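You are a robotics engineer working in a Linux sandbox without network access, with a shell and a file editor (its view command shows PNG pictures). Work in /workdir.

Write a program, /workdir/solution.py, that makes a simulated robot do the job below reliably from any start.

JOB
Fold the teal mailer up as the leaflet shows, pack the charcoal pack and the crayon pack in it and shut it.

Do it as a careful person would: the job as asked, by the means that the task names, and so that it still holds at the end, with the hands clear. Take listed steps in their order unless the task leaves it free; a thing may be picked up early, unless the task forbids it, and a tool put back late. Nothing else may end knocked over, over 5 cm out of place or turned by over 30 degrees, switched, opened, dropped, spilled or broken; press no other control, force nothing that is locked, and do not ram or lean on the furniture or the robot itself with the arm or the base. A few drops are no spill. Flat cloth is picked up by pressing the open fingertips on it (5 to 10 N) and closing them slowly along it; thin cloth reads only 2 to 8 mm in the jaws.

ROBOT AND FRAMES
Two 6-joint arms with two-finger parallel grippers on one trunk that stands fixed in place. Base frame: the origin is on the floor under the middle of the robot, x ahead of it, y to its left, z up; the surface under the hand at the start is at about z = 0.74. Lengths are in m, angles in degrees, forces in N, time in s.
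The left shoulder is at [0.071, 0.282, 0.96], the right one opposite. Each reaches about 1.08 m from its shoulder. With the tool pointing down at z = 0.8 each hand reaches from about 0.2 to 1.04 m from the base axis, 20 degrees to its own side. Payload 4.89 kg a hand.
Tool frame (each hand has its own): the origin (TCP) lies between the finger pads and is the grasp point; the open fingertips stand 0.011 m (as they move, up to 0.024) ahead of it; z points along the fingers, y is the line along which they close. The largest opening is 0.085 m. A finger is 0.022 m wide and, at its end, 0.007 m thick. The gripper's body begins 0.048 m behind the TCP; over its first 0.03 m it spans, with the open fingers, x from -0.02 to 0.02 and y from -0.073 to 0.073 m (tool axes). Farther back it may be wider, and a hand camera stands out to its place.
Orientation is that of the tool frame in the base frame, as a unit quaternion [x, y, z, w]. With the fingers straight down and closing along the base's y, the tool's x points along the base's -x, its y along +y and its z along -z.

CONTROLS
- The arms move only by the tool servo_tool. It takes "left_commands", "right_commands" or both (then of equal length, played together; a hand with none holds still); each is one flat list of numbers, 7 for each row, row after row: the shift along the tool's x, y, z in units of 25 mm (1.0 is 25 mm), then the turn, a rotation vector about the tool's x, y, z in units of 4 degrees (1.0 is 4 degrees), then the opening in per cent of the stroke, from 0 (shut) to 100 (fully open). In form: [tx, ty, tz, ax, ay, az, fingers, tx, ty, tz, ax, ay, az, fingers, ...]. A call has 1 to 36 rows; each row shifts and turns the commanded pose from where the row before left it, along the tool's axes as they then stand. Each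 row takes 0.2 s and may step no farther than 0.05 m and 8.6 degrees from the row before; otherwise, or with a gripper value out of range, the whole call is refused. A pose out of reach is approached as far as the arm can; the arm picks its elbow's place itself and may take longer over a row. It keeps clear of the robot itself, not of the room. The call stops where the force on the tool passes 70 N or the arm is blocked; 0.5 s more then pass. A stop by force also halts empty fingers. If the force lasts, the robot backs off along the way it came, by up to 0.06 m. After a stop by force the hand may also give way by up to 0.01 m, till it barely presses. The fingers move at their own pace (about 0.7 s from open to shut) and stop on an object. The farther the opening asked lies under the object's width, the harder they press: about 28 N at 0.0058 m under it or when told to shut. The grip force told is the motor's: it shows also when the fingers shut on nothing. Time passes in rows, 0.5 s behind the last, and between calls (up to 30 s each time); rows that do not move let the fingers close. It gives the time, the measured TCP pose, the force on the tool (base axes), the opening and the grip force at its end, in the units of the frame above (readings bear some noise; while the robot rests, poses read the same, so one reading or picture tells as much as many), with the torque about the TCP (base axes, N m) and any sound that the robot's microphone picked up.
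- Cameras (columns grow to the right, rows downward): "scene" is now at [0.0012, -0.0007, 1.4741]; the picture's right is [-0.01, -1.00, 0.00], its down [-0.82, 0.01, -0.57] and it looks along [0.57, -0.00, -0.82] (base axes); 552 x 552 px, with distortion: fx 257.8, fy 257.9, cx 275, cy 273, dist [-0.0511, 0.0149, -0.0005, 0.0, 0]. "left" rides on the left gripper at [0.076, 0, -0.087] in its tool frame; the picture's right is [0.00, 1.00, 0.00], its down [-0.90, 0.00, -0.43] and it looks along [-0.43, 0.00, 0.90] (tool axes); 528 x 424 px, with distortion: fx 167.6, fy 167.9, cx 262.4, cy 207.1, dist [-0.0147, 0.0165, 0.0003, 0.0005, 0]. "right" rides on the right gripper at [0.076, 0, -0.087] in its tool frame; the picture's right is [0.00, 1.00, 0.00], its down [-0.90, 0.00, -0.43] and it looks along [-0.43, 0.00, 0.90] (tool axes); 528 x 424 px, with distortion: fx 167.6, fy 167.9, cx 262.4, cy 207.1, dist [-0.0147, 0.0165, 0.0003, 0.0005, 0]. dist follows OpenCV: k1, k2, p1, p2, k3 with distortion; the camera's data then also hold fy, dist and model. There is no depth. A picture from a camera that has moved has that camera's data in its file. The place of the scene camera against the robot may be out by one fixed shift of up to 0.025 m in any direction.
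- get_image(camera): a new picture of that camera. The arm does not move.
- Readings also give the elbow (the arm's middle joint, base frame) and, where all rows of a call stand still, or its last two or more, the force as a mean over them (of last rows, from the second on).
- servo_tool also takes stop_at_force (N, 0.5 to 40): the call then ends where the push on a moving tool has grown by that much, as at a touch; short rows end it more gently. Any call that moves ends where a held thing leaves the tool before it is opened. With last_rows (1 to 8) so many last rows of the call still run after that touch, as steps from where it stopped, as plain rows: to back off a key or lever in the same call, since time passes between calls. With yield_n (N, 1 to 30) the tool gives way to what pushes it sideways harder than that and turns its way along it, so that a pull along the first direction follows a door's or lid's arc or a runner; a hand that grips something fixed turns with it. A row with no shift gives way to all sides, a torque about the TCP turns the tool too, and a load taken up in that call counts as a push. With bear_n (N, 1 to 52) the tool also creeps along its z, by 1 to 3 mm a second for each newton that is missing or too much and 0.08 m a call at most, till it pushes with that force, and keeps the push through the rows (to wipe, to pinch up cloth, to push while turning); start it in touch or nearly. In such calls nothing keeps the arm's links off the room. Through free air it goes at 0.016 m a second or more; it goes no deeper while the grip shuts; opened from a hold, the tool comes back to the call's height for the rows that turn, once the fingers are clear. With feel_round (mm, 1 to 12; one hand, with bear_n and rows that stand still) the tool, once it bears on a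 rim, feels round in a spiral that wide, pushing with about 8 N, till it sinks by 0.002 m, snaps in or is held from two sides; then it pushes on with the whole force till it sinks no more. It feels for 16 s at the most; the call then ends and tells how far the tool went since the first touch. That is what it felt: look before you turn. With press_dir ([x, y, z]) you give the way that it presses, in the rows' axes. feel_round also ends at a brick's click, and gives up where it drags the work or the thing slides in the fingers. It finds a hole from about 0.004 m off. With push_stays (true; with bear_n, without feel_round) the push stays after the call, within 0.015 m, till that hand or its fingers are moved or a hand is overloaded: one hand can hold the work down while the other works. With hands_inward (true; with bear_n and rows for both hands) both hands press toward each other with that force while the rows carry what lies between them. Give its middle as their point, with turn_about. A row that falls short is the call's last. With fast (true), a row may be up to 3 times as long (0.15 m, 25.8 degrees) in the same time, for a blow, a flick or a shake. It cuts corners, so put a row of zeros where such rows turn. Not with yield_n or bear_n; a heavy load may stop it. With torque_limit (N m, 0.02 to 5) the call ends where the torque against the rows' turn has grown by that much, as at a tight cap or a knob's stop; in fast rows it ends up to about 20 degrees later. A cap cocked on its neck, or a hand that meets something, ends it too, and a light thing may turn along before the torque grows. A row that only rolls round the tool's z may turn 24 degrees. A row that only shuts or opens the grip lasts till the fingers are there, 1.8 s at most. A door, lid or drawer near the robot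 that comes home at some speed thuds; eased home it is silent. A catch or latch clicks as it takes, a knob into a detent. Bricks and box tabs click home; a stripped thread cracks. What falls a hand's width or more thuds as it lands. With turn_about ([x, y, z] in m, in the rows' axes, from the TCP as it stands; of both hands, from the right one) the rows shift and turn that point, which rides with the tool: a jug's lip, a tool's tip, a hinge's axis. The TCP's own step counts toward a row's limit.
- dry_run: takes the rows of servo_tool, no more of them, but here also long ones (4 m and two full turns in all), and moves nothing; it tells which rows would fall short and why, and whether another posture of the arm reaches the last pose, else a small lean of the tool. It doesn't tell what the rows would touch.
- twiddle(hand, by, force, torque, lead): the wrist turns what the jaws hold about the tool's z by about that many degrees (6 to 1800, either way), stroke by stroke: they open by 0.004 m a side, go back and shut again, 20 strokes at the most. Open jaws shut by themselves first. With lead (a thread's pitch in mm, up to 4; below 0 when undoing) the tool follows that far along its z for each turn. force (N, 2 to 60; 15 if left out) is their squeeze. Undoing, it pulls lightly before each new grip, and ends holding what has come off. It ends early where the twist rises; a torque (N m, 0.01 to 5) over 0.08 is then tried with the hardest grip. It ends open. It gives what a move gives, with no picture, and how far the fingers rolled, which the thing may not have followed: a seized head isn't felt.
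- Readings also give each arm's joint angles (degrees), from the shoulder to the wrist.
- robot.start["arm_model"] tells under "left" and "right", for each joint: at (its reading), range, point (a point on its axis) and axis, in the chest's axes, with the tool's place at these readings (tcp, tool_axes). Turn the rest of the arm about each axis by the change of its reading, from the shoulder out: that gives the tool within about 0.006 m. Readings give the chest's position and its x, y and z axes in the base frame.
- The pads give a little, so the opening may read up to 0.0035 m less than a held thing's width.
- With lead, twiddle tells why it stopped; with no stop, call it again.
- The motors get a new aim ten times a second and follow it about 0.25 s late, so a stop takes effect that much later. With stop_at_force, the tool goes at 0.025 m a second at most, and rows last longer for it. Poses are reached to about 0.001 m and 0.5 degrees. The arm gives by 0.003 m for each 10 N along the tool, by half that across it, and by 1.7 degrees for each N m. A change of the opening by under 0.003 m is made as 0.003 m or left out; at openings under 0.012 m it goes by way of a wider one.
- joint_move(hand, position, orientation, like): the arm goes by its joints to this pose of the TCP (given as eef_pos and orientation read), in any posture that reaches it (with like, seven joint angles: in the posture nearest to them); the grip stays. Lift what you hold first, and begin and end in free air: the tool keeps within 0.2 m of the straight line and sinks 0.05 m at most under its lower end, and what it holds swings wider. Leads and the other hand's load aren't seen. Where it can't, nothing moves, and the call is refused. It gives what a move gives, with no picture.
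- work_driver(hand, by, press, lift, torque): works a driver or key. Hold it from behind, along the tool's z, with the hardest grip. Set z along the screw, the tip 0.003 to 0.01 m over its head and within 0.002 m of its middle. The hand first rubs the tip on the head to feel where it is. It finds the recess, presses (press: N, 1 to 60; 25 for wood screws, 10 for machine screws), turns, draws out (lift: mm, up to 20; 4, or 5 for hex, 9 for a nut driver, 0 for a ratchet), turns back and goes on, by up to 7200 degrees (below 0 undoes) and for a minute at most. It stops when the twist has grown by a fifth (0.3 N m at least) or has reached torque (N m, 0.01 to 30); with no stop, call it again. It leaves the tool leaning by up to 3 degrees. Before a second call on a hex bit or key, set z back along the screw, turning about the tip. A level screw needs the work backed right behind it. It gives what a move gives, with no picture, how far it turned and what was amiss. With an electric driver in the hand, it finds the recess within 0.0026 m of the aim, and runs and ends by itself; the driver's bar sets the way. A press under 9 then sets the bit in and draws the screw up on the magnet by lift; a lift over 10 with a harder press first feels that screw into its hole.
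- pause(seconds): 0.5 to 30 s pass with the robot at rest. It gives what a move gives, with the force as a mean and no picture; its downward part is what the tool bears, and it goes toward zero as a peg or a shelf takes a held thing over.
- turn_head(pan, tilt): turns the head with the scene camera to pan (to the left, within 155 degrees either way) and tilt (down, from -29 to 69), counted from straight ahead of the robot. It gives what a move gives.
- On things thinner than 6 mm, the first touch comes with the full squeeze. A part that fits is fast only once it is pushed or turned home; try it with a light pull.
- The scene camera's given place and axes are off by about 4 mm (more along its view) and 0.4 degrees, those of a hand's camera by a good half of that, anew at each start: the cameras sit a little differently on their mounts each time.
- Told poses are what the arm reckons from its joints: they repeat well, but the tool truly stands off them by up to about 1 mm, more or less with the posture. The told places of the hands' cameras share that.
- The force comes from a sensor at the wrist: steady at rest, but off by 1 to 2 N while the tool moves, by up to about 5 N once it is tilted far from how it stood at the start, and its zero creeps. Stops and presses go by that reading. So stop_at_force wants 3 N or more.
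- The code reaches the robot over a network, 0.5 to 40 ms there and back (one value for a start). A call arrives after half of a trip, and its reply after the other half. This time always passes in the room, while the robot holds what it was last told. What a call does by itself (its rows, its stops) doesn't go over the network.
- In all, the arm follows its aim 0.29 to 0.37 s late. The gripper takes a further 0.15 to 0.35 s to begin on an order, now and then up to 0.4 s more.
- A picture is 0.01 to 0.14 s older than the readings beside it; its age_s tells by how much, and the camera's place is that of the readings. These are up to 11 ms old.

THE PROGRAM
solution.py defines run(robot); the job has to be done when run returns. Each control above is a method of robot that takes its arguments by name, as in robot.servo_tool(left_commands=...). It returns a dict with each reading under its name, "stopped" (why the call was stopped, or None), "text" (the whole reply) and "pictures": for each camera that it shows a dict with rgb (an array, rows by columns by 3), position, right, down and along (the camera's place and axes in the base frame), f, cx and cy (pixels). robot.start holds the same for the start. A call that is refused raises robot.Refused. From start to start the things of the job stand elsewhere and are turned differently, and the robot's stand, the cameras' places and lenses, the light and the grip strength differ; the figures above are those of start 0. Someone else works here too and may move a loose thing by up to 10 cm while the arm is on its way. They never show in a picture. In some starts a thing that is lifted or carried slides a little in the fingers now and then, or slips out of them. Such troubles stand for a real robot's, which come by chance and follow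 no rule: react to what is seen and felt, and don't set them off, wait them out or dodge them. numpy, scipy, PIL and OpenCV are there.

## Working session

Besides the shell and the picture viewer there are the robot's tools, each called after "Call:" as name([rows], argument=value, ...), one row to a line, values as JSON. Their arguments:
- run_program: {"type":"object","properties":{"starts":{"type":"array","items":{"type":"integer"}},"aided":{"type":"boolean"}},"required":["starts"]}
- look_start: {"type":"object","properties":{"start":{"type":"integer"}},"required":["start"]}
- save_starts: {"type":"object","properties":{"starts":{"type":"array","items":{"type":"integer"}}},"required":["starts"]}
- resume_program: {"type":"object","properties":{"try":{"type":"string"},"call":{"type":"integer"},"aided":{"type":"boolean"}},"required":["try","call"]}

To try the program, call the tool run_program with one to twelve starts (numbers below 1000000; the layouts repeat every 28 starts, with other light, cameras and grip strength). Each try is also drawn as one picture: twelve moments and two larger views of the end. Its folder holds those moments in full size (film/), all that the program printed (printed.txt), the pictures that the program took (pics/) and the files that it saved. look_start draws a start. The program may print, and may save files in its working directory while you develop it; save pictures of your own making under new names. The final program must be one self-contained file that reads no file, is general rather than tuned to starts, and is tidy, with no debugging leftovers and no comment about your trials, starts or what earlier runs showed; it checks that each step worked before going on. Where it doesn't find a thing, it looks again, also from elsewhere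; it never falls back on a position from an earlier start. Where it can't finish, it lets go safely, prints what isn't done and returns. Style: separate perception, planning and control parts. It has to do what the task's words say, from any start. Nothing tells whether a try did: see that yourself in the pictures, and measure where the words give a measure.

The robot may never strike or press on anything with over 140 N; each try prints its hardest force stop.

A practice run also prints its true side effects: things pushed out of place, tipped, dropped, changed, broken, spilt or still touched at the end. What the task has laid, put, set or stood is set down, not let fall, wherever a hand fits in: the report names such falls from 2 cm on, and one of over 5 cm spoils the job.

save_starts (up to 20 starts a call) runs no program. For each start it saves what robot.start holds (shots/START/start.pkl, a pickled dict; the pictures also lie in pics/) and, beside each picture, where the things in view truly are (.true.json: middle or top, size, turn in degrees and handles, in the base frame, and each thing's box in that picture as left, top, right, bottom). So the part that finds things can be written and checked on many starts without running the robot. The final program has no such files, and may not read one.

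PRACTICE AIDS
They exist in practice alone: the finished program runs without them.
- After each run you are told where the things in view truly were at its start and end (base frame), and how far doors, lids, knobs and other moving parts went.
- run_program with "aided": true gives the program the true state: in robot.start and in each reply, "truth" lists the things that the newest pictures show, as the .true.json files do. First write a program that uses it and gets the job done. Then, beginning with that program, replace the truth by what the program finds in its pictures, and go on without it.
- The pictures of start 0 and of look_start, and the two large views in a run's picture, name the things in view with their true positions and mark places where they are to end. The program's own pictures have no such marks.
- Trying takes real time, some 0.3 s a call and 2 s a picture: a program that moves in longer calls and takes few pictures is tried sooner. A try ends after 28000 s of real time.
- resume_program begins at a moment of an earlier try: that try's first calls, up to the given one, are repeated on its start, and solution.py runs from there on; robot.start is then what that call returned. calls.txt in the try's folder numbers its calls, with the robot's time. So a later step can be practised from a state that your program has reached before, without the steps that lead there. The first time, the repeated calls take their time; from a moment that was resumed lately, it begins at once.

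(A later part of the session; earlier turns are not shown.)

```bash
cd /workdir && cat fin/3_perception.py
```

```text
# =============================================================== perception

class Picture:
    """One picture: where points fall in it, and which of its pixels are teal, warm (wood, cut edges) or neither."""

    def __init__(self, camera, data, mount=np.zeros(6)):
        self.camera, self.data = camera, data
        self.remount(mount)
        red, green, blue = cv2.split(cv2.GaussianBlur(data['rgb'].astype(np.float32), (0, 0), 0.7))
        self.warmth = red - 0.5 * green
        self.teal = (green > 1.25 * red + 3) & (blue < 1.12 * green + 4)
        self.warm = (blue < 0.66 * red - 3) & (green < 0.9 * red)
        self.orange = (green < 0.62 * red) & (blue < 0.38 * red) & (red > 45)
        self.wood = self.warm & (red - blue > 0.5 * np.percentile(np.r_[(red - blue)[self.warm & ~self.orange], 60], 95))
        self.drab = ~self.wood & ~self.teal

    def remount(self, mount):
        """Corrects the told place of the camera by a shift (mm) and a turn (radians) in its own axes."""
        axes = np.array([self.data[key] for key in ('right', 'down', 'along')], float)
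        self.eye = 1000 * np.array(self.data['position'], float) + mount[:3] @ axes
        self.axes = cv2.Rodrigues(mount[3:])[0].T @ axes

    def pixels(self, points):
        local = (points - self.eye) @ self.axes.T
        x, y = (local[..., k] / np.maximum(local[..., 2], 1e-3) for k in (0, 1))
        k1, k2, p1, p2, k3 = self.data['dist']
        r2 = np.minimum(x * x + y * y, 6.0)
        radial = 1 + r2 * (k1 + r2 * (k2 + r2 * k3))
        column = self.data['cx'] + self.data['f'] * (x * radial + 2 * p1 * x * y + p2 * (r2 + 2 * x * x))
        row = self.data['cy'] + self.data['fy'] * (y * radial + p1 * (r2 + 2 * y * y) + 2 * p2 * x * y)
        return np.clip(np.stack([column, row], -1), -9, 9999).astype(np.float32)

    def read(self, layer, pixels):
        return cv2.remap(layer.astype(np.float32), pixels, None, cv2.INTER_LINEAR)


class Chart:
    """The table top seen from straight above, as cells; rows run along the base's x and columns along its y."""

    def __init__(self, centre=(750, 0), half=(600, 850), cell=3.0):
        self.cell = cell
        self.corner = np.array(centre[:2], float) - half
        rows, columns = np.mgrid[:int(2 * half[0] / cell) + 1, :int(2 * half[1] / cell) + 1]
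        self.points = np.dstack([self.corner[0] + cell * rows, self.corner[1] + cell * columns,
                                 np.full(rows.shape, TABLE_TOP)])

    def cells(self, points):
        return ((points[..., :2] - self.corner) / self.cell)[..., ::-1]

    def of(self, picture, layer, height=0.0):
        return picture.read(layer, picture.pixels(self.points + height * UP))

    def draw(self, polygons):
        canvas = np.zeros(self.points.shape[:2], np.uint8)
        for polygon in polygons:
            cv2.fillConvexPoly(canvas, cv2.convexHull(np.int32(16 * self.cells(polygon))), 1, shift=4)
        return canvas

    def room(self, free, open_sides=False):
        """For each cell, how far it lies from the nearest one that is not free."""
        padded = np.pad(np.uint8(free), 1, constant_values=open_sides)
        return self.cell * cv2.distanceTransform(padded, cv2.DIST_L2, 5)[1:-1, 1:-1]


def on_table(eye, points):
    """Where the points appear to lie on the table top, seen from the eye."""
    return eye + (points - eye) * (eye[2] - TABLE_TOP) / np.maximum(eye[2] - points[:, 2:], 30)


def best_cover(picture, inside, around, shape, near, turns, span, size, cell):
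    """The frame, within a span of one that is near, in which a shape lies best on one layer and amid another.

    shape(frame) gives convex bodies that reach up to size from the frame's origin. Also gives the score, up to 2."""
    chart, stencil = Chart(near.origin, (span + size,) * 2, cell), Chart(near.origin, (size, size), cell)
    layers = [chart.of(picture, layer) for layer in (inside, around)]
    best = (near, -np.inf)
    for by in turns:
        turned = Frame(near.origin, wrap(near.yaw + by))
        body = stencil.draw([on_table(picture.eye, corners) for corners in shape(turned)])
        border = np.float32(stencil.room(1 - body, open_sides=True) < 15) - body
        cover = sum(cv2.matchTemplate(layer, np.float32(part / max(part.sum(), 1)), cv2.TM_CCORR)
                    for layer, part in zip(layers, (body, border)))
        _, score, _, (column, row) = cv2.minMaxLoc(cover)
        if score > best[1]:
            best = (Frame(near.origin[:2] + cell * vec(row, column) - span, turned.yaw), score)
    return best


def search_mailer(picture, mailer, turns, span):
    """The mailer at the rough place where it best covers the teal in the picture."""
    teal = picture.teal.astype(np.float32)
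    frame, _ = best_cover(picture, teal - picture.warm, -teal, lambda f: mailer.moved(f).faces(),
                          mailer.frame, turns, span, 320, 4.0)
    return mailer.moved(frame)


def find_pack(picture, name, near, span, bottom=0.0):
    """The frame of a pack that lies flat at a height, within a span of a frame that is near it; or None."""
    colour, least = (picture.orange, 1.42) if name == 'crayon pack' else (picture.drab, 1.68)
    colour = cv2.morphologyEx(np.uint8(colour), cv2.MORPH_CLOSE, np.ones((5, 5), np.uint8)) > 0

    def shape(frame):
        return [pack_corners(name, frame, bottom)]

    size = 132 + 4 * bottom
    frame, _ = best_cover(picture, colour, ~colour, shape, near, range(0, 180, 10), span, size, 4.0)
    frame, score = best_cover(picture, colour, ~colour, shape, frame, range(-12, 13, 2), 24, size, 1.0)
    return frame if score > least else None


def table_top(picture, chart):
    """The cells of the chart that show the bare table."""
    wood = cv2.morphologyEx(np.uint8(chart.of(picture, picture.wood) > 0.5), cv2.MORPH_OPEN, np.ones((3, 3), np.uint8))
    _, labels, stats, _ = cv2.connectedComponentsWithStats(wood)
    areas = stats[:, cv2.CC_STAT_AREA] * (np.arange(len(stats)) > 0)
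    return (labels > 0) & (areas[labels] > 0.25 * areas.max())


def find_edge(picture, chart):
    """The frame on the table's front edge straight ahead of the robot, with Y pointing onto the table; or None."""
    top = table_top(picture, chart)
    columns = np.flatnonzero(top.any(0))
    if len(columns) < 20:
        return None
    steps = np.arange(-12, 12.1, 0.5)
    first = chart.points[top.argmax(0)[columns], columns]
    probes = picture.pixels(first[:, None] + np.outer(steps, (1, 0, 0)))
    rise = np.maximum(np.diff(picture.read(picture.warmth, probes)), 0) ** 3
    x, y = first[:, 0] + rise @ (steps[1:] - 0.25) / (rise.sum(1) + 1e-9), first[:, 1]
    bare = picture.read(picture.drab, probes)[:, :10].mean(1) > 0.5
    line = vec(0, np.median(x[bare]) if bare.any() else 0)
    for within in (12, 6, 3):
        kept = bare & (np.abs(x - np.polyval(line, y)) < within)
        if kept.sum() * chart.cell < 120:
            return None
        line = np.polyfit(y[kept], x[kept], 1)
    return Frame((line[1], 0), SQUARE - np.degrees(np.arctan(line[0])))


class Edges:
    """The borders between teal and not teal that a mailer would show in a picture, matched with those it shows."""

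    def __init__(self, picture, mailer, reach):
        owners = np.concatenate([np.full(len(p.rim), k) for k, p in enumerate(PANELS.values())])
        points = np.vstack([mailer.out(name, p.rim) for name, p in PANELS.items()])
        tangents = np.vstack([p.tangents @ mailer.placed[name][0].T for name, p in PANELS.items()])
        sides = unit(np.cross(points - picture.eye, tangents) + 1e-9)
        met, teal = mailer.cast(picture.eye, np.vstack([points - sides, points + sides]))
        met, teal = met.reshape(2, -1), teal.reshape(2, -1)
        shown = (teal[0] != teal[1]) & (met == owners).any(0)
        self.owners, self.points = owners[shown], points[shown]
        self.sides = sides[shown] * np.where(teal[0, shown], 1, -1)[:, None]
        self.pixel = np.linalg.norm(self.points - picture.eye, axis=1) / picture.data['f']
        self._match(picture, reach)

    def _match(self, picture, reach):
        """Looks across each border, up to reach pixels to either side, for the step from teal to warm."""
        steps = np.arange(-reach - 2.5, reach + 2.6, 0.5)
        probes = picture.pixels(self.points[:, None] + self.sides[:, None] * np.outer(self.pixel, steps)[..., None])
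        warmth, teal, warm = (picture.read(layer, probes) for layer in (picture.warmth, picture.teal, picture.warm))
        rise = warmth[:, 6:-2] - warmth[:, 2:-6]
        peak = (rise[:, 1:-1] >= rise[:, :-2]) & (rise[:, 1:-1] > rise[:, 2:]) & (teal[:, :-10] > 0.5)
        strong = np.where(peak & (rise[:, 1:-1] > 12), rise[:, 1:-1], 0)
        best = (strong * np.exp(-(steps[5:-5] / (1.3 * reach)) ** 2)).argmax(1)
        before, at, after = (rise[np.arange(len(best)), best + k] for k in range(3))
        self.offsets = steps[5 + best] + 0.25 * (after - before) / np.maximum(2 * at - before - after, 1e-3)
        self.matched = strong.max(1) > 0
        self.strength = np.clip(at / 35, 0, 1) * self.matched
        middle = len(steps) // 2
        self.in_view = (np.maximum(teal, warm)[:, [middle - 5, middle + 5]] > 0.5).all(1)

    def agreement(self, crease=None):
        """How many border points, of all panels or those beyond a crease, the picture bears out and belies."""
        mine = np.array([crease is None or hangs_on(name, crease) for name in PANELS])[self.owners]
        borne = self.matched & (np.abs(self.offsets) < 2)
        return int((mine & borne).sum()), int((mine & ~borne & self.in_view).sum())


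def fit_mailer(pictures, mailer, slack, mounts=None, reaches=(10, 7, 4, 3, 2.5)):
    """Moves the mailer, and bends the creases that have slack, till its borders lie on those in the pictures.

    Where mounts are given (by camera), they are corrected along with it."""
    creases, cameras, expected = list(slack), list(mounts or ()), mailer
    sigma = np.r_[40, 40, 0.4, np.radians([slack[c] for c in creases]), ([3] * 3 + [0.005] * 3) * len(cameras)]
    for reach in reaches:
        bends = np.radians([mailer.angles[c] - expected.angles[c] for c in creases])
        rows, misses = [np.diag(1 / sigma)], [-np.concatenate([np.zeros(3), bends, *(mounts[c] for c in cameras)]) / sigma]
        for picture in pictures:
            edges = Edges(picture, mailer, reach)

            def swing(axis, through):
                return (np.cross(axis, edges.points - through) * edges.sides).sum(1)

            columns = [edges.sides[:, 0], edges.sides[:, 1], swing(UP, mailer.frame.origin)]
            for crease in creases:
                beyond = np.array([hangs_on(name, crease) for name in PANELS])[edges.owners]
                panel = PANELS[crease]
                columns.append(beyond * swing(mailer.placed[crease][0] @ panel.axis, mailer.out(crease, panel.hinge)))
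            for camera in cameras:
                effects = [edges.sides @ axis for axis in picture.axes] + [swing(axis, picture.eye) for axis in picture.axes]
                columns += [-effect * (camera == picture.camera) for effect in effects]
            weights = edges.strength / np.sqrt(1 + (edges.offsets / (0.25 * reach)) ** 2)
            rows.append(np.array(columns).T * (weights / edges.pixel)[:, None])
            misses.append(edges.offsets * weights)
        step = np.linalg.lstsq(np.vstack(rows), np.concatenate(misses), rcond=None)[0]
        frame = Frame(mailer.frame.origin[:2] + step[:2], mailer.frame.yaw + np.degrees(step[2]))
        mailer = mailer.moved(frame).bent({c: mailer.angles[c] + np.degrees(d) for c, d in zip(creases, step[3:])})
        for camera, change in zip(cameras, step[3 + len(creases):].reshape(-1, 6)):
            mounts[camera] = mounts[camera] + change
        for picture in pictures:
            if picture.camera in cameras:
                picture.remount(mounts[picture.camera])
    return mailer


def agreement(pictures, mailer, crease=None):
    return np.sum([Edges(picture, mailer, 2.5).agreement(crease) for picture in pictures], 0)


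def find_angle(pictures, mailer, crease):
    """The angle of a crease that the pictures bear out best; the angle it was taken to have wins a near tie."""
    def merit(angle):
        borne, belied = agreement(pictures, mailer.bent({crease: angle}))
        return borne - belied - 0.04 * abs(angle - mailer.angles[crease])

    lowest, highest = (-48, 96) if crease == 'lid' else (-24, 111) if 'ear' in crease else (-6, 111)
    return max(np.r_[mailer.angles[crease], lowest:highest:3], key=merit)


def track_mailer(pictures, mailer, slack, unsure=()):
    """The mailer as the pictures show it, starting from how it is taken to stand; None where they don't show it."""
    def settle(guess):
        if unsure:
            guess = fit_mailer(pictures, guess, slack)
            for crease in unsure:
                guess = guess.bent({crease: find_angle(pictures, guess, crease)})
        guess = fit_mailer(pictures, guess, slack)
        return (guess, *agreement(pictures, guess))

    def merit(result):
        return result[1] - result[2]

    guesses = [mailer] + [mailer.bent(dict.fromkeys(unsure, angle)) for angle in (0, 48) if len(unsure) > 2]
    found, borne, belied = max(map(settle, guesses), key=merit)
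    if borne < 40 or borne < 3 * belied:
        other = settle(search_mailer(pictures[0], found, range(-48, 49, 6), 160))
        found, borne, belied = max((found, borne, belied), other, key=merit)
    return found if borne >= 25 and borne > 1.3 * belied else None


class Eyes:
    """Takes pictures, corrected by what is known of how each camera sits on its mount."""

    def __init__(self, robot):
        self.robot = robot
        self.mounts = {camera: np.zeros(6) for camera in ('scene', *HANDS)}

    def take(self, camera):
        return Picture(camera, self.robot.get_image(camera=camera)['pictures'][camera], self.mounts[camera])

    def calibrate(self, pictures, mailer, cameras):
        """Corrects the cameras' mounts so that all the pictures show the mailer in one place, which it returns."""
        mounts = {camera: self.mounts[camera] for camera in cameras}
        mailer = fit_mailer(pictures, mailer, {}, mounts, (14, 10, 7, 4, 3, 2.5, 2.5))
        self.mounts.update(mounts)
        return mailer
```

```bash
cd /workdir && cat fin/4_planning.py
```

```text
# ================================================================= planning

UPRIGHT = Rot.from_quat([0, 1, 0, 0])
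CAMERA_ON_TOOL = vec(76, 0, -111)  # from between the shut fingertips
PINCH_X = 25.0  # how far from the middle of the front wall a hand pinches it
NOTCH = vec(149.5, 55)  # where an ear's end meets a side wall's edge, in each quarter of the blank


def stance(spin=0.0, lean_x=0.0, lean_y=0.0):
    """Fingers down, jaws along X and camera toward -Y; then spun, and the wrist leant toward +X and +Y."""
    return turn('x', -lean_y) * turn('y', lean_x) * turn('z', 90 + spin) * UPRIGHT


def slant(hand, azimuth, lean, spin=0.0):
    """The wrist leant to the hand's own side, and by the azimuth toward +Y; jaws level, camera on top, then spun."""
    s = SIDE[hand]
    return turn('z', 90 - s * (90 - azimuth)) * turn('y', lean) * stance(s * spin - 90)


def tip_reach(opening):
    """How far the fingertips stand ahead of the TCP at this opening."""
    return np.sqrt(57.5 ** 2 - (opening / 2 - 5.7) ** 2) - 33.1


class Pose:
    """A hand's pose in the base frame: the point midway between the fingertips, the rotation, the opening."""

    def __init__(self, tip, rot, opening):
        self.tip, self.rot, self.opening = np.array(tip, float), rot, float(opening)

    @property
    def tcp(self):
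        return self.tip - self.rot.apply([0, 0, tip_reach(self.opening)])

    def angles(self):
        """The lean (a level rotation vector) and the spin about the fingers that make up the rotation."""
        _, _, z, w = (self.rot * UPRIGHT.inv()).as_quat()
        spin = wrap(2 * np.degrees(np.arctan2(z, w)))
        lean = (self.rot * UPRIGHT.inv() * turn('z', -spin)).as_rotvec(degrees=True)
        return vec(lean[0], lean[1], spin)

    def shifted(self, by):
        return Pose(self.tip + by, self.rot, self.opening)

    def opened(self, opening):
        return Pose(self.tip, self.rot, opening)

    def toward(self, other, part):
        """A pose on the way to another; the hand's camera never swings through the side away from the robot."""
        lean_x, lean_y, spin = self.angles() + (other.angles() - self.angles()) * part
        rot = Rot.from_rotvec([lean_x, lean_y, 0], degrees=True) * turn('z', spin) * UPRIGHT
        return Pose(self.tip + (other.tip - self.tip) * part, rot, self.opening + (other.opening - self.opening) * part)


def place(frame, point, rot, opening=0.0, on_tool=(0, 0, 0)):
    """The pose that puts a spot of the tool (in its axes, from between the fingertips) at a point of the frame."""
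    return Pose(frame.out(np.asarray(point, float) - rot.apply(on_tool)), frame.rot * rot, opening)


class Flap:
    """A panel on its crease: a point of the crease, the way it lies flat and the way it stands when folded."""

    def __init__(self, crease, flat, folded):
        self.crease, self.flat, self.folded = (np.array(v, float) for v in (crease, flat, folded))

    def point(self, angle, radius):
        return self.crease + radius * (self.flat * cosd(angle) + self.folded * sind(angle))

    def normal(self, angle):
        return self.folded * cosd(angle) - self.flat * sind(angle)

    def touch(self, frame, angle, radius, rot, opening=0.0, finger=0, gap=0.0):
        """The pose in which the shut fingertips, or one finger (1 or -1 along the tool's y), lie on its outer face."""
        normal = self.normal(angle)
        across = np.abs(rot.inv().apply(normal))
        half = 11 * across[0] + (3.5 if finger else 7) * across[1]
        return place(frame, self.point(angle, radius) - normal * (CARD / 2 + half + gap), rot, opening,
                     (0, finger * (opening / 2 + 3.5), 0))


def leant_into_reach(hand, pose):
    """The pose with its wrist leant toward the shoulder, where the arm would not reach it upright."""
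    toward = (vec(71, -SIDE[hand] * 282, 0) - pose.tip) * (1, 1, 0)
    lean = np.clip((np.linalg.norm(toward) - 860) / 260, 0, 0.5)
    return Pose(pose.tip, Rot.from_rotvec(np.cross(UP, unit(toward)) * lean) * pose.rot, pose.opening)


def sweep(start, end, step=15):
    return np.linspace(start, end, int(np.ceil(abs(end - start) / step)) + 1)


def dwell(pose, seconds):
    return [pose] * int(5 * seconds)


def aside(frame, hand, length, up=0.0):
    return frame.rot.apply([SIDE[hand] * length, 0, up])


# ---- where the hands wait and look

def parked(hand):
    """Out of the head camera's view of the table."""
    return place(Frame((480, 0), SQUARE), (SIDE[hand] * 520, 0, 290), stance())


def over_blank(frame, hand, side=130, height=340, spin=0.0):
    """The hand's camera above the flat blank, however that is turned."""
    above = Frame(frame.out(BLANK_MIDDLE), SQUARE)
    return place(above, (SIDE[hand] * side, -35, height), stance(SIDE[hand] * spin), on_tool=CAMERA_ON_TOOL)


def station(frame, hand):
    """The hand's camera above its side of the mailer, clear of the raised lid and of the other hand."""
    return place(frame, (SIDE[hand] * 170, -20, 330), stance(), on_tool=CAMERA_ON_TOOL)


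def gate(frame, hand, opening=0.0):
    """The way between a hand's station and the mailer's walls, in front of the lid's wings."""
    return place(frame, (SIDE[hand] * 185, -50, 150), stance(SIDE[hand] * 20, SIDE[hand] * 10), opening)


# ---- sliding the blank

def blank_at(middle, yaw):
    return Frame(middle - turn('z', yaw).apply(BLANK_MIDDLE), yaw)


def at_edge(edge):
    """The blank squared up, with its front wall jutting out over the table's edge."""
    return Frame(edge.out((0, 57, 0)), edge.yaw)


def away_from_edge(edge):
    """Where the mailer has room for the hands on all sides."""
    return Frame(edge.out((0, max(110, 545 - edge.origin[0]), 0)), edge.yaw)


def turning_spot(edge, free_depth):
    return edge.out((0, np.clip(free_depth - BLANK_RADIUS - 35, 125, 170), 0))


def next_stroke(frame, spot, yaw):
    """One stroke that takes the blank to the spot and turns it toward the yaw, between two opposite notches.

    Returns the frames that it goes through and each hand's notch. The hands stay within 70 degrees of abreast."""
    bearing = np.degrees(np.arctan2(frame.origin[1], frame.origin[0]))
    options = []
    for quarter in ((1, 1), (1, -1), (-1, 1), (-1, -1)):
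        skew = wrap(frame.yaw - SQUARE + np.degrees(np.arctan2(23 * quarter[1], 54 * quarter[0])))
        by = np.clip(wrap(yaw - frame.yaw), -70 - skew, 70 - skew)
        awkward = max(abs(skew), abs(skew - bearing))
        options.append((max(awkward, 76), abs(wrap(yaw - frame.yaw - by)), awkward, by, quarter))
    *_, by, quarter = min(options)
    there = blank_at(spot, frame.yaw)
    return between(frame, there) + between(there, blank_at(spot, frame.yaw + by)), {h: SIDE[h] * NOTCH * quarter for h in HANDS}


def off_the_edge(frame, edge):
    """How far the blank lies behind its place at the edge, and by how much its skew adds to that on either side."""
    return at_edge(edge).into(frame.origin)[1], 205 * abs(sind(frame.yaw - edge.yaw))


def edge_stroke(frame, edge):
    """A push on both side walls' edges: from behind to the table's edge or, where the blank is past that, back."""
    depth, skew = off_the_edge(frame, edge)
    behind = depth > skew - 2
    goal = at_edge(edge).out((edge.into(frame.origin)[0], 0 if behind else max(depth, 0) + skew + 12, 0))
    return between(frame, Frame(goal, edge.yaw)), {hand: vec(SIDE[hand] * 198, 50 if behind else -50) for hand in HANDS}


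def between(start, end):
    """Frames from one to the other, with the middle of the blank going straight."""
    a, b, by = start.out(BLANK_MIDDLE), end.out(BLANK_MIDDLE), wrap(end.yaw - start.yaw)
    count = int(max(np.linalg.norm(b - a) / 10, abs(by) / 3.5)) + 2
    return [blank_at(a + (b - a) * part, start.yaw + by * part) for part in np.linspace(0, 1, count)]


def squared(frame, spot, yaw):
    return np.linalg.norm(frame.out(BLANK_MIDDLE) - spot) < 60 and abs(wrap(frame.yaw - yaw)) < 12


def stroke_path(frames, hand, point):
    """A fingertip that comes down beside a point of the blank's rim, goes with it through the frames and rises."""
    quarter_turns = round((SQUARE - frames[0].yaw - wrap(frames[-1].yaw - frames[0].yaw) / 2) / 90)
    half = vec(11, 7) if quarter_turns % 2 else vec(7, 11)

    def beside(frame, play, height=0.0):
        pose = leant_into_reach(hand, place(frame, (*point + np.sign(point) * (half + play), 0.6), stance(90 * quarter_turns)))
        return pose.shifted((height + np.abs(pose.rot.inv().apply(UP)[:2]) @ (11, 7)) * UP)

    down = [beside(frames[0], 10, height) for height in (110, 25, 12, 5, 0, 0)] + [beside(frames[0], 5)]
    up = [beside(frames[-1], 6, height) for height in (0, 0, 110)]
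    return down + [beside(frame, (1.5, 0.5)) for frame in frames + frames[-1:] * 2] + up


def swept_by_the_work(mailer, edge, spot):
    """The outlines on the table that the flat blank, and the fingers that reach under it, will pass over."""
    frames = [mailer.frame]
    while not squared(frames[-1], spot, edge.yaw):
        frames += next_stroke(frames[-1], spot, edge.yaw)[0]
    frames += between(frames[-1], at_edge(edge)) + between(at_edge(edge), away_from_edge(edge))
    behind_lid = at_edge(edge).out([(40, 220, 0), (40, 300, 0), (190, 330, 0), (190, 220, 0)])
    beside_walls = away_from_edge(edge).out([(x, y, 0) for x in (-275, 275) for y in (-35, 15)])
    return [face for frame in frames for face in mailer.moved(frame).faces()] + [behind_lid, beside_walls]


def parking_place(chart, free, name, frame):
    """The nearest frame, on the pack's own side, in which it and the fingers round it lie on free cells; or None."""
    x, y = chart.points[..., 0], chart.points[..., 1]
    reachable = (y * frame.origin[1] > 0) & (np.hypot(x - 70, np.abs(y) - 280) < 780) & (np.abs(y) < 560)
    options = []
    for yaw, size in ((0, PACKS[name][:2] + (6, 24)), (90, PACKS[name][1::-1] + (24, 6))):
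        fits = cv2.erode(np.uint8(free), np.ones(np.int32(size / chart.cell), np.uint8)) & reachable
        options += [(np.linalg.norm(point - frame.origin), *point[:2], yaw) for point in chart.points[fits > 0]]
    if not options:
        return None
    _, x, y, yaw = min(options)
    return Frame((x, y), yaw)


# ---- the front and back walls

def lid_prop(frame, angle, radius=189, lean=60):
    """The right hand's fingers behind the back wall and the lid, which rise as one."""
    return Flap((62, 54, CARD / 2), (0, 1, 0), UP).touch(frame, angle, radius, slant('right', 25, lean))


def seesaw(frame, height):
    """The left hand's fingers on the jutting front wall: pressed down, it tips the lid up off the table."""
    return place(frame, (-45, -104, height), stance(0, -15))


def under_lid(frame, back=0.0, up=0.0):
    return place(frame, (62 + back * cosd(25), 243 + back * sind(25), 13 + up), slant('right', 25, 60))


def front_wall_paths(frame, start):
    """The right hand's way beside the front wall, under it, up to the fold's limit, and away again."""
    wall = Flap((70, -54, CARD / 2), (0, -1, 0), UP)

    def corner(y, z):
        return place(frame, (70, y, z), stance(0, 0, -24), on_tool=(-11, 0, 0))

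    def ramp(angle, past):
        return corner(-54 - 63 * cosd(angle) + past * sind(24), 63 * sind(angle) - past * cosd(24))

    def push(angle, gap=0.0):
        rot = stance(0, 0, np.interp(angle, [80, 130], [-24, 0]))
        return wall.touch(frame, angle, np.interp(angle, [100, 135], [48, 53]), rot, gap=gap)

    beside = [place(frame, (120, -135, 110), stance()), corner(-130, 25)]
    under = [corner(-124, 0), corner(-113, -27)]
    fold = [ramp(0, 30), ramp(15, 25), ramp(30, 20), ramp(45, 15)] + [push(a) for a in sweep(62, 139)]
    if start > 45:
        beside, under, fold = beside[:1], [push(start, 12)], [push(a) for a in sweep(start, 139)]
    away = [push(a) for a in (120, 100, 80, 70)] + [push(70).shifted(60 * UP)]
    return beside, under, fold + dwell(fold[-1], 4), away


def pinch_pose(frame, hand, height=30.0, out=0.0, opening=0.0, lean=5.0, roll=0.0):
    """The jaws astride the front wall. A roll lifts the mailer's far side, about the end of its near one."""
    s = SIDE[hand]
    tilt, pivot = turn('y', s * roll), vec(s * 235, 0, 0)
    point = pivot + tilt.apply(vec(s * PINCH_X, -54 - out, height) - pivot)
    return place(frame, point, tilt * stance(s * 90, s * lean), opening)


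# ---- the ears and the wings

def flap_paths(frame, hand, touch, start, limit, entry):
    """The way to a flap's outer face, the push past its fold (card springs back), and the way out."""
    ready = touch(start, 8)
    reach = [gate(frame, hand), *entry, ready.shifted(aside(frame, hand, 45, 10)), ready]
    fold = [touch(angle) for angle in sweep(start, limit)] + dwell(touch(limit), 3.6)
    away = [touch(angle) for angle in sweep(limit, 72, 25)] + [touch(72).shifted(aside(frame, hand, 48, 20))]
    return reach, fold, away


def side_slant(hand, angle, lean=50):
    return slant(hand, np.interp(angle, [-30, 30, 125, 155], [10, 2, -20, -35]), lean)


def back_ear_paths(mailer, hand):
    frame, s, lean = mailer.frame, SIDE[hand], mailer.angles['back wall']
    wall = Flap((s * 100, 54, CARD / 2), (0, 1, 0), UP)
    ear = Flap(wall.point(lean, 15), (s, 0, 0), wall.normal(lean))

    def touch(angle, gap=0.0):
        return ear.touch(frame, angle, 35, side_slant(hand, angle, np.interp(angle, [110, 155], [50, 42])), gap=gap)

    entry = [place(frame, (s * 200, 40, 110), slant(hand, 0, 30, 45))]
    return flap_paths(frame, hand, touch, mailer.angles[f'{hand} back ear'] - 15, 152, entry)


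def front_ear_paths(mailer, hand):
    frame, s = mailer.frame, SIDE[hand]
    ear = Flap((s * 100, -54, 25), (s, 0, 0), (0, 1, 0))

    def touch(angle, gap=0.0):
        return ear.touch(frame, angle, np.interp(angle, [60, 120], [28, 34]), stance(0, s * 25), gap=gap)

    return flap_paths(frame, hand, touch, mailer.angles[f'{hand} front ear'] - 15, 152, [])


def wing_paths(mailer, hand):
    frame, s = mailer.frame, SIDE[hand]
    lid_lean = 50 * sind(mailer.angles['lid']) - 113 * cosd(mailer.angles['back wall'])

    def touch(angle, gap=0.0):
        give = np.interp(angle, [0, 15, 120, 150], [-lid_lean, -9, 5, 8])
        wing = Flap((s * 92, 55.5 + give, 115), (s, 0, 0), (0, -1, 0))
        return wing.touch(frame, angle, 42, side_slant(hand, angle), gap=gap)

    entry = [place(frame, (s * 200, 20, 125), slant(hand, 0, 35, 40))]
    return flap_paths(frame, hand, touch, mailer.angles[f'{hand} wing'] - 10, 160, entry)


# ---- the double side walls

def under_side(frame, hand):
    return place(frame, (SIDE[hand] * 216, -10, 8), stance(0, SIDE[hand] * 45))


def side_touch(frame, hand, outer, inner, gap=0.0):
    """A finger on the inner wall's outer face, with the outer wall at one angle and the inner one pointing at another."""
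    s = SIDE[hand]
    side = Flap((s * 103.3, np.interp(inner, [90, 100], [-10, 0]), CARD / 2), (s, 0, 0), UP)
    wall = Flap(side.point(outer, 63) + side.point((outer + inner) / 2, 6.7) - side.crease, (s, 0, 0), UP)
    radius = np.interp(inner, [90, 100, 190, 205, 230], [46, 52, 44, 48, 60])
    lean = np.interp(inner, [30, 100, 170], [45, 15, 0])
    opening = np.interp(inner, [115, 150, 170, 190, 205, 218, 230], [0, 45, 65, 70, 63, 61, 53])
    return wall.touch(frame, inner, radius, stance(0, s * lean), opening, s, gap)


def side_paths(frame, hand, outer, inner):
    """From these angles on: the outer wall pushed up; the inner one rolled over and down till the jaws close on both.

    The fingers go low before they close, or they would drag the inner wall's tabs into the floor."""
    bend = inner - outer
    rise = [side_touch(frame, hand, angle, angle + bend) for angle in (*sweep(outer, 90), 90)]
    roll = [side_touch(frame, hand, 90, angle) for angle in sweep(min(100 + bend, 230), 230, 16)]
    for inside, outside, height in ((64, 108, 12), (76, 106, 12), (84, 105, 13), (92, 105, 14), (92, 105, 14)):
        roll.append(place(frame, (SIDE[hand] * (inside + outside) / 2, 0, height), stance(), outside - inside))
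    return rise, [pose for pose in roll for _ in range(2)]


def side_clamp(frame, hand, height, opening, y=24.0):
    """The jaws astride the double wall, leaning so that the palm can press on its top."""
    return place(frame, (SIDE[hand] * 100, y, height), stance(0, 0, -38), opening)


# ---- the tuck and the lid

def tuck_grip(frame, hand, lid, tuck, opening=0.0, radius=20.0):
    """The jaws on the two faces of the tuck, with the lid and the tuck at these angles."""
    s, lean = SIDE[hand], lid + tuck
    point = (s * 32, 55 - 104.6 * sind(lid) - radius * sind(lean), 64.5 + 104.6 * cosd(lid) + radius * cosd(lean))
    return place(frame, point, stance(s * 90, 0, -lean), opening)


def lid_grip(frame, hand, lid, tuck=None, behind=30.0, lean=0.0, opening=85.0, gap=0.0):
    """One finger on the lid, behind its front corner; the other on the tuck if its angle is given, else in the air."""
    corner = vec(54 - 104.6 * sind(lid), 64.5 + 104.6 * cosd(lid))
    rear = corner + behind * vec(sind(lid), -cosd(lid)) + CARD / 2 * vec(cosd(lid), sind(lid))
    if tuck is None:
        if lid + lean < 0:
            rear[0] = corner[0] + 2 + gap
        front = rear - opening * vec(cosd(lean), -sind(lean))
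    else:
        down = lid + tuck
        front = corner + 30 * vec(-sind(down), cosd(down)) + CARD / 2 * vec(cosd(down), sind(down))
        opening, lean = np.linalg.norm(rear - front), np.degrees(np.arctan2(front[1] - rear[1], rear[0] - front[0]))
    s = SIDE[hand]
    return place(frame, (-s * 30, *(rear + front) / 2), stance(s * 90, s * 5, lean), opening)


def lid_paths(mailer, hand):
    """The way astride the lid's corner, the swing that curls the tuck in behind the front wall, and the press home."""
    frame, rest = mailer.frame, min(mailer.angles['lid'], -15)

    def grip(*args, **options):
        return lid_grip(frame, hand, *args, **options)

    ready = grip(rest, behind=12, gap=10)
    above = ready.shifted((TABLE_TOP + 235 - ready.tip[2]) * UP)
    swing = [grip(angle, behind=14) for angle in sweep(rest, 0)]
    swing += [grip(15, behind=22), grip(30, lean=12, opening=75)]
    for lid, tuck in ((35, 75), (42, 95), (48, 114), (55, 114), (62, 114), (68, 112)):
        swing += [grip(lid, tuck)] * 2
    home = [grip(68, lean=-20, opening=55), grip(68, lean=-10, opening=70)]
    home += [grip(angle, behind=22, lean=-10, opening=70) for angle in (78, 86, 90, 93, 96)]
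    return [above.shifted(aside(frame, hand, 170)), above], ready, swing, home + dwell(home[-1], 3)


def wall_hold(frame, hand):
    """A fingertip on top of a side wall, clear of the lid's way."""
    return place(frame, (SIDE[hand] * 109, -15, 68), stance(SIDE[hand] * 90, SIDE[hand] * 20))


# ---- the packs

def pack_grip(frame, height, opening):
    """The jaws across a pack, with the hand's camera on the robot's side of it."""
    along = Frame(frame.origin, wrap(frame.yaw, 180))
    return place(along, (0, 0, height), stance(-90), opening)


def box_grip(frame, hand, height, opening, x=0.0, y=0.0):
    """The jaws across a pack that lies lengthwise in, or above, the mailer."""
    return place(frame, (SIDE[hand] * x, y, height), stance(SIDE[hand] * 90), opening)
```

```bash
cd /workdir && cat fin/5_control.py fin/dev.py; cat lg.sh ed.py
```

```text
# ================================================================== control

GIVE = 0.37  # how far an arm gives for each newton that it presses down with


class Hitch(Exception):
    """A move or a grip didn't go as planned; the step may be tried again."""


class Unfinished(Exception):
    """A step of the job could not be done."""


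class Arms:
    """Moves the two hands along paths of poses and keeps track of what they were last told."""

    def __init__(self, robot):
        self.robot, self.state = robot, robot.start
        self.opening = {hand: min(85.0, self.width(hand)) for hand in HANDS}
        self.aim = {hand: self.pose(hand) for hand in HANDS}
        self.pressing = set()
        self.clicks = 0

    def pose(self, hand):
        rot = Rot.from_quat(self.state[hand + '_orientation'])
        reach = rot.apply([0, 0, tip_reach(self.opening[hand])])
        return Pose(1000 * np.array(self.state[hand + '_eef_pos']) + reach, rot, self.opening[hand])

    def force(self, hand):
        return np.array(self.state[hand + '_contact_force'])

    def width(self, hand):
        return 1000 * self.state[hand + '_width']

    def _steps(self, paths, speed):
        """Cuts the hands' paths into equally many steps, one for each row."""
        steps = {hand: [self.aim[hand]] for hand in paths}
        for leg in range(max(len(path) for path in paths.values())):
            ends = {hand: (steps[hand][-1], path[min(leg, len(path) - 1)]) for hand, path in paths.items()}
            count = 1
            for a, b in ends.values():
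                angle = max(np.linalg.norm(b.angles() - a.angles()), np.degrees((a.rot.inv() * b.rot).magnitude()))
                length = max(np.linalg.norm(b.tip - a.tip), np.linalg.norm(b.tcp - a.tcp))
                count = max(count, int(np.ceil(max(length / speed, angle / 8) - 1e-6)))
            for hand, (a, b) in ends.items():
                steps[hand] += [a.toward(b, (k + 1) / count) for k in range(count)]
        return steps

    @staticmethod
    def _rows(steps):
        rows = []
        for a, b in zip(steps, steps[1:]):
            rows += list(a.rot.inv().apply(b.tcp - a.tcp) / 25)
            rows += list((a.rot.inv() * b.rot).as_rotvec(degrees=True) / 4)
            rows.append(np.clip(b.opening / 0.85, 0, 100))
        return [float(value) for value in rows]

    def _call(self, steps, options):
        """Runs up to 36 rows. Returns how many of them ran."""
        self.state = self.robot.servo_tool(**{h + '_commands': self._rows(s) for h, s in steps.items()}, **options)
        self.clicks += str(self.state.get('heard')).count('click')
        stopped = self.state['stopped']
        ran = len(next(iter(steps.values()))) - 1
        row = re.search(r'row (\d+)', stopped or '')
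        ran = min(ran, int(row.group(1))) if row else ran
        self.opening.update({hand: steps[hand][ran].opening for hand in steps})
        self.pressing = self.pressing | set(steps) if 'bear_n' in options else self.pressing - set(steps)
        for hand in HANDS:
            pose, force = self.pose(hand), self.force(hand)
            if hand in self.pressing:
                pose = pose.shifted(-GIVE * force[2] * UP)
            elif hand in steps and not stopped:
                lag = np.linalg.norm(pose.tip - steps[hand][-1].tip)
                pose = steps[hand][-1] if lag < 2.5 + 1.2 * GIVE * np.linalg.norm(force) else pose
            self.aim[hand] = pose
        return ran

    def move(self, paths, speed=45.0, **options):
        """Runs one or both hands through their poses at up to speed mm a row. Raises Hitch where that is stopped."""
        steps = self._steps({h: path if isinstance(path, list) else [path] for h, path in paths.items()}, speed)
        done, count = 0, len(next(iter(steps.values()))) - 1
        while done < count:
            done += max(1, self._call({h: [self.aim[h]] + s[done + 1:done + 37] for h, s in steps.items()}, options))
            stopped = self.state['stopped']
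            if stopped and 'left the tool' in stopped:
                steps = self._steps({hand: s[done:] for hand, s in steps.items()}, speed)
                done, count = 0, len(next(iter(steps.values()))) - 1
            elif stopped:
                raise Hitch(stopped)

    def go(self, hand, path, speed=45.0, **options):
        self.move({hand: path}, speed, **options)

    def feel(self, hand, path, newtons=10.0):
        """Goes slowly, and raises Hitch where the hand meets more than this force."""
        self.go(hand, path, 5.0, stop_at_force=newtons)

    def press(self, hand, newtons, seconds=0.6, shift=(0, 0, 0)):
        """Bears straight down with this force, and goes on doing so till the hand is moved."""
        down = [float(value) for value in self.aim[hand].rot.inv().apply(-UP)]
        self.go(hand, dwell(self.aim[hand].shifted(shift), seconds), bear_n=newtons, press_dir=down, push_stays=True)

    def hold_down(self, hand, pose, newtons):
        """Sets the fingertips on a spot and keeps them pressed there, without a sideways strain."""
        self.go(hand, pose.shifted(22 * UP))
        self.feel(hand, pose.shifted(1.5 * UP))
        self.press(hand, newtons)
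        strain = self.force(hand) * (1, 1, 0)
        if np.linalg.norm(strain) > 4:
            self.press(hand, newtons, 0.4, strain / 3.3)

    def lift(self, hand, height):
        self.go(hand, self.pose(hand).shifted(height * UP), 25.0)


# ---- development only
import pickle,sys
np.set_printoptions(precision=1,suppress=True,linewidth=200)
class D: job=None; truth=[]; ang={}; last={}; shots=[]; pk={}; box=None; rescue=True; f=open('log.txt','w',buffering=1)
def log(*a): print(*a,file=D.f)
def tname(n): return n.replace('teal mailer ','').replace('lid wing','wing').replace('tuck flap','tuck')
def ab(n): return ''.join(w[0] for w in n.split()).upper()
def take_truth(r):
    tr=r.get('truth')
    if not tr: return
    T={tname(t['name']):t for t in tr}; D.T=T
    D.ang.update({n:t['now'] for n,t in T.items() if 'now' in t})
    for k in PACKS:
        if k in T: D.pk[k]=T[k]
    if 'teal mailer' not in T: return
    m=T['teal mailer']; c=np.array(m['centre'])*1000; yaw=m['yaw']; P=[c[:2]];Q=[(0,0)]; D.tilt=m['tilt']
    for n,q in (('left outer wall',(-103.3,0)),('right outer wall',(103.3,0)),('front wall',(0,-54)),('back wall',(0,54))):
        if n in T: P.append(np.array(T[n]['pivot'][:2])*1000); Q.append(q)
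    P=np.array(P);Q=np.array(Q,float)
    if len(P)>=3:
        p=(P-P.mean(0))@[1,1j]; q=(Q-Q.mean(0))@[1,1j]; y=np.degrees(np.angle((p*q.conj()).sum())); yaw=float(np.clip(yaw+wrap(y-yaw),yaw-.5,yaw+.5))
    D.box=Mailer(Frame(P.mean(0)-turn('z',yaw).apply([*Q.mean(0),0])[:2],yaw),D.ang)
def ferr(f,t): return np.r_[t.into(f.origin)[:2],wrap(f.yaw-t.yaw)]
def where():
    f=sys._getframe(2); n=[]
    while f:
        if type(f.f_locals.get('self')).__name__=='Job' and f.f_code.co_name not in('achieve','fold','do','attempt'): n.append(f.f_code.co_name+(f':{f.f_lineno-f.f_code.co_firstlineno}' if not n else ''))
        f=f.f_back
    return '<'.join(n[:2])
_call=Arms._call
def call(self,steps,options):
    old=dict(D.pk); r=_call(self,steps,options); take_truth(self.state); D.n+=1; j=D.job; o=''
    if j.box:
        f=j.box.frame; o=''.join(f" {h[0].upper()}{f.into(self.pose(h).tip).round()}F{np.linalg.norm(self.force(h)):.0f}w{self.width(h):.0f}" for h in steps).replace('. ',' ').replace('.]',']')
        if D.box:
            o+=' '+' '.join(f"{ab(n)}={v:.0f}" for n,v in sorted(D.ang.items()) if abs(v-D.last.get(n,0))>2 and not D.last.update({n:v}))+f" |{ferr(D.box.frame,f)}"+(f" tilt{D.tilt}" if D.tilt else '')
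            for k in old:
                if np.abs(np.subtract(old[k]['centre'],D.pk[k]['centre'])).max()>.003: o+=f" {k[:2]}{np.array(D.pk[k]['centre'])*1000}t{D.pk[k]['tilt']}"
    t=self.state['text']; extra=' '.join(l for l in t.split('\n') if 'out of reach' in l)[:140]
    log(f"{D.n} {self.state['clock']:.0f}s {where()}{re.sub(' +',' ',o)} {self.state['stopped'] or ''} {self.state.get('heard') or ''} {extra}")
    return r
Arms._call=call; D.n=0
def take(self,camera):
    r=self.robot.get_image(camera=camera); take_truth(r); D.n+=1
    p=Picture(camera,r['pictures'][camera],self.mounts[camera]); b=D.job.box
    p.rec=dict(n=D.n,cam=camera,pic=r['pictures'][camera],mount=self.mounts[camera].copy(),where=where(),truth=D.box and (D.box.frame.origin,D.box.frame.yaw,dict(D.ang)),listed=list(getattr(D,'T',())),packs=dict(D.pk),belief=b and (b.frame.origin,b.frame.yaw,dict(b.angles)),slack=dict(D.job.slack))
    D.shots.append(p.rec); return p
Eyes.take=take
_track=track_mailer
def track_mailer(pictures,mailer,slack,unsure=()):
    m=_track(pictures,mailer,slack,unsure); rec=pictures[0].rec; rec['unsure']=unsure; o=f"  SEE {rec['n']} {rec['cam']} {'NONE' if not m else agreement(pictures,m)}"
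    if m: o+=' '+' '.join(f"{ab(c)}={m.angles[c]:.0f}" for c in unsure)
    if rec['truth']:
        t=Mailer(Frame(*rec['truth'][:2]),rec['truth'][2]); bad=not m
        if m:
            e=ferr(m.frame,t.frame); w={c:m.angles[c]-t.angles[c] for c in PANELS if c in rec['listed'] and abs(m.angles[c]-t.angles[c])>4}
            o+=f" err{e} "+' '.join(f"{ab(c)}{v:+.0f}" for c,v in w.items()); bad=rec['cam']!='scene' and (np.abs(e).max()>7 or any(abs(v)>12 for v in w.values()))
        if bad and D.rescue: o+=' RESCUED'; m=t.bent({c:mailer.angles[c] for c in PANELS if c not in rec['listed']})
    log(o); return m
_fp=find_pack
def find_pack(picture,name,near,span,bottom=0.):
    f=_fp(picture,name,near,span,bottom); t=picture.rec['packs'].get(name); picture.rec.setdefault('find',[]).append((name,near.origin,near.yaw,span,bottom))
    e=f and t and ferr(f,Frame(np.array(t['centre'])*1000,t['yaw']))
    if f and t: e[2]=wrap(e[2],180)
    log(f"  PACK {picture.rec['n']} {name[:2]} {picture.camera} {e if t else f and f.origin}"); return f
_fe=find_edge
def find_edge(p,c):
    e=_fe(p,c); log('  EDGE',p.camera,e and (e.origin[0].round(1),round(e.yaw,2))); return e
_init=Job.__init__
def init(self,robot): _init(self,robot); D.job=self; take_truth(robot.start)
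Job.__init__=init
_run=run
def run(robot):
    try: _run(robot)
    finally:
        log('mounts',{c:m*[1,1,1,57,57,57] for c,m in D.job.eyes.mounts.items()}); log('angles',{ab(k):round(v) for k,v in D.ang.items()})
        pickle.dump(D.shots,open('shots.pkl','wb'))
# lg.sh run_start from to [grep]
awk -v a=$2 -v b=$3 '{ if ($1 ~ /^[0-9]+$/) n=$1; if (n>=a && n<=b) print }' runs/$1/log.txt | sed -E 's/; the commanded pose is now the measured one//; s/<[a-z_]+//; s/ \(the readings are from after the stop\)//; s/the force on the tool passed its limit/LIMIT/; s/np.float64//; s/ +/ /g; s/\[ /[/g; s/ \]/]/g; s/ [0-9]+s / /' | cut -c1-190 | grep -E "${4:-.}"
def edit(p,*pairs):
    p='/workdir/fin/'+p; s=open(p).read()
    for a,b in pairs:
        if isinstance(a,tuple): i=s.index(a[0]); assert s.count(a[0])==1,a; a=s[i:s.index(a[1],i)]
        assert s.count(a)==1,(p,s.count(a),a[:60]); s=s.replace(a,b)
    open(p,'w').write(s)
```

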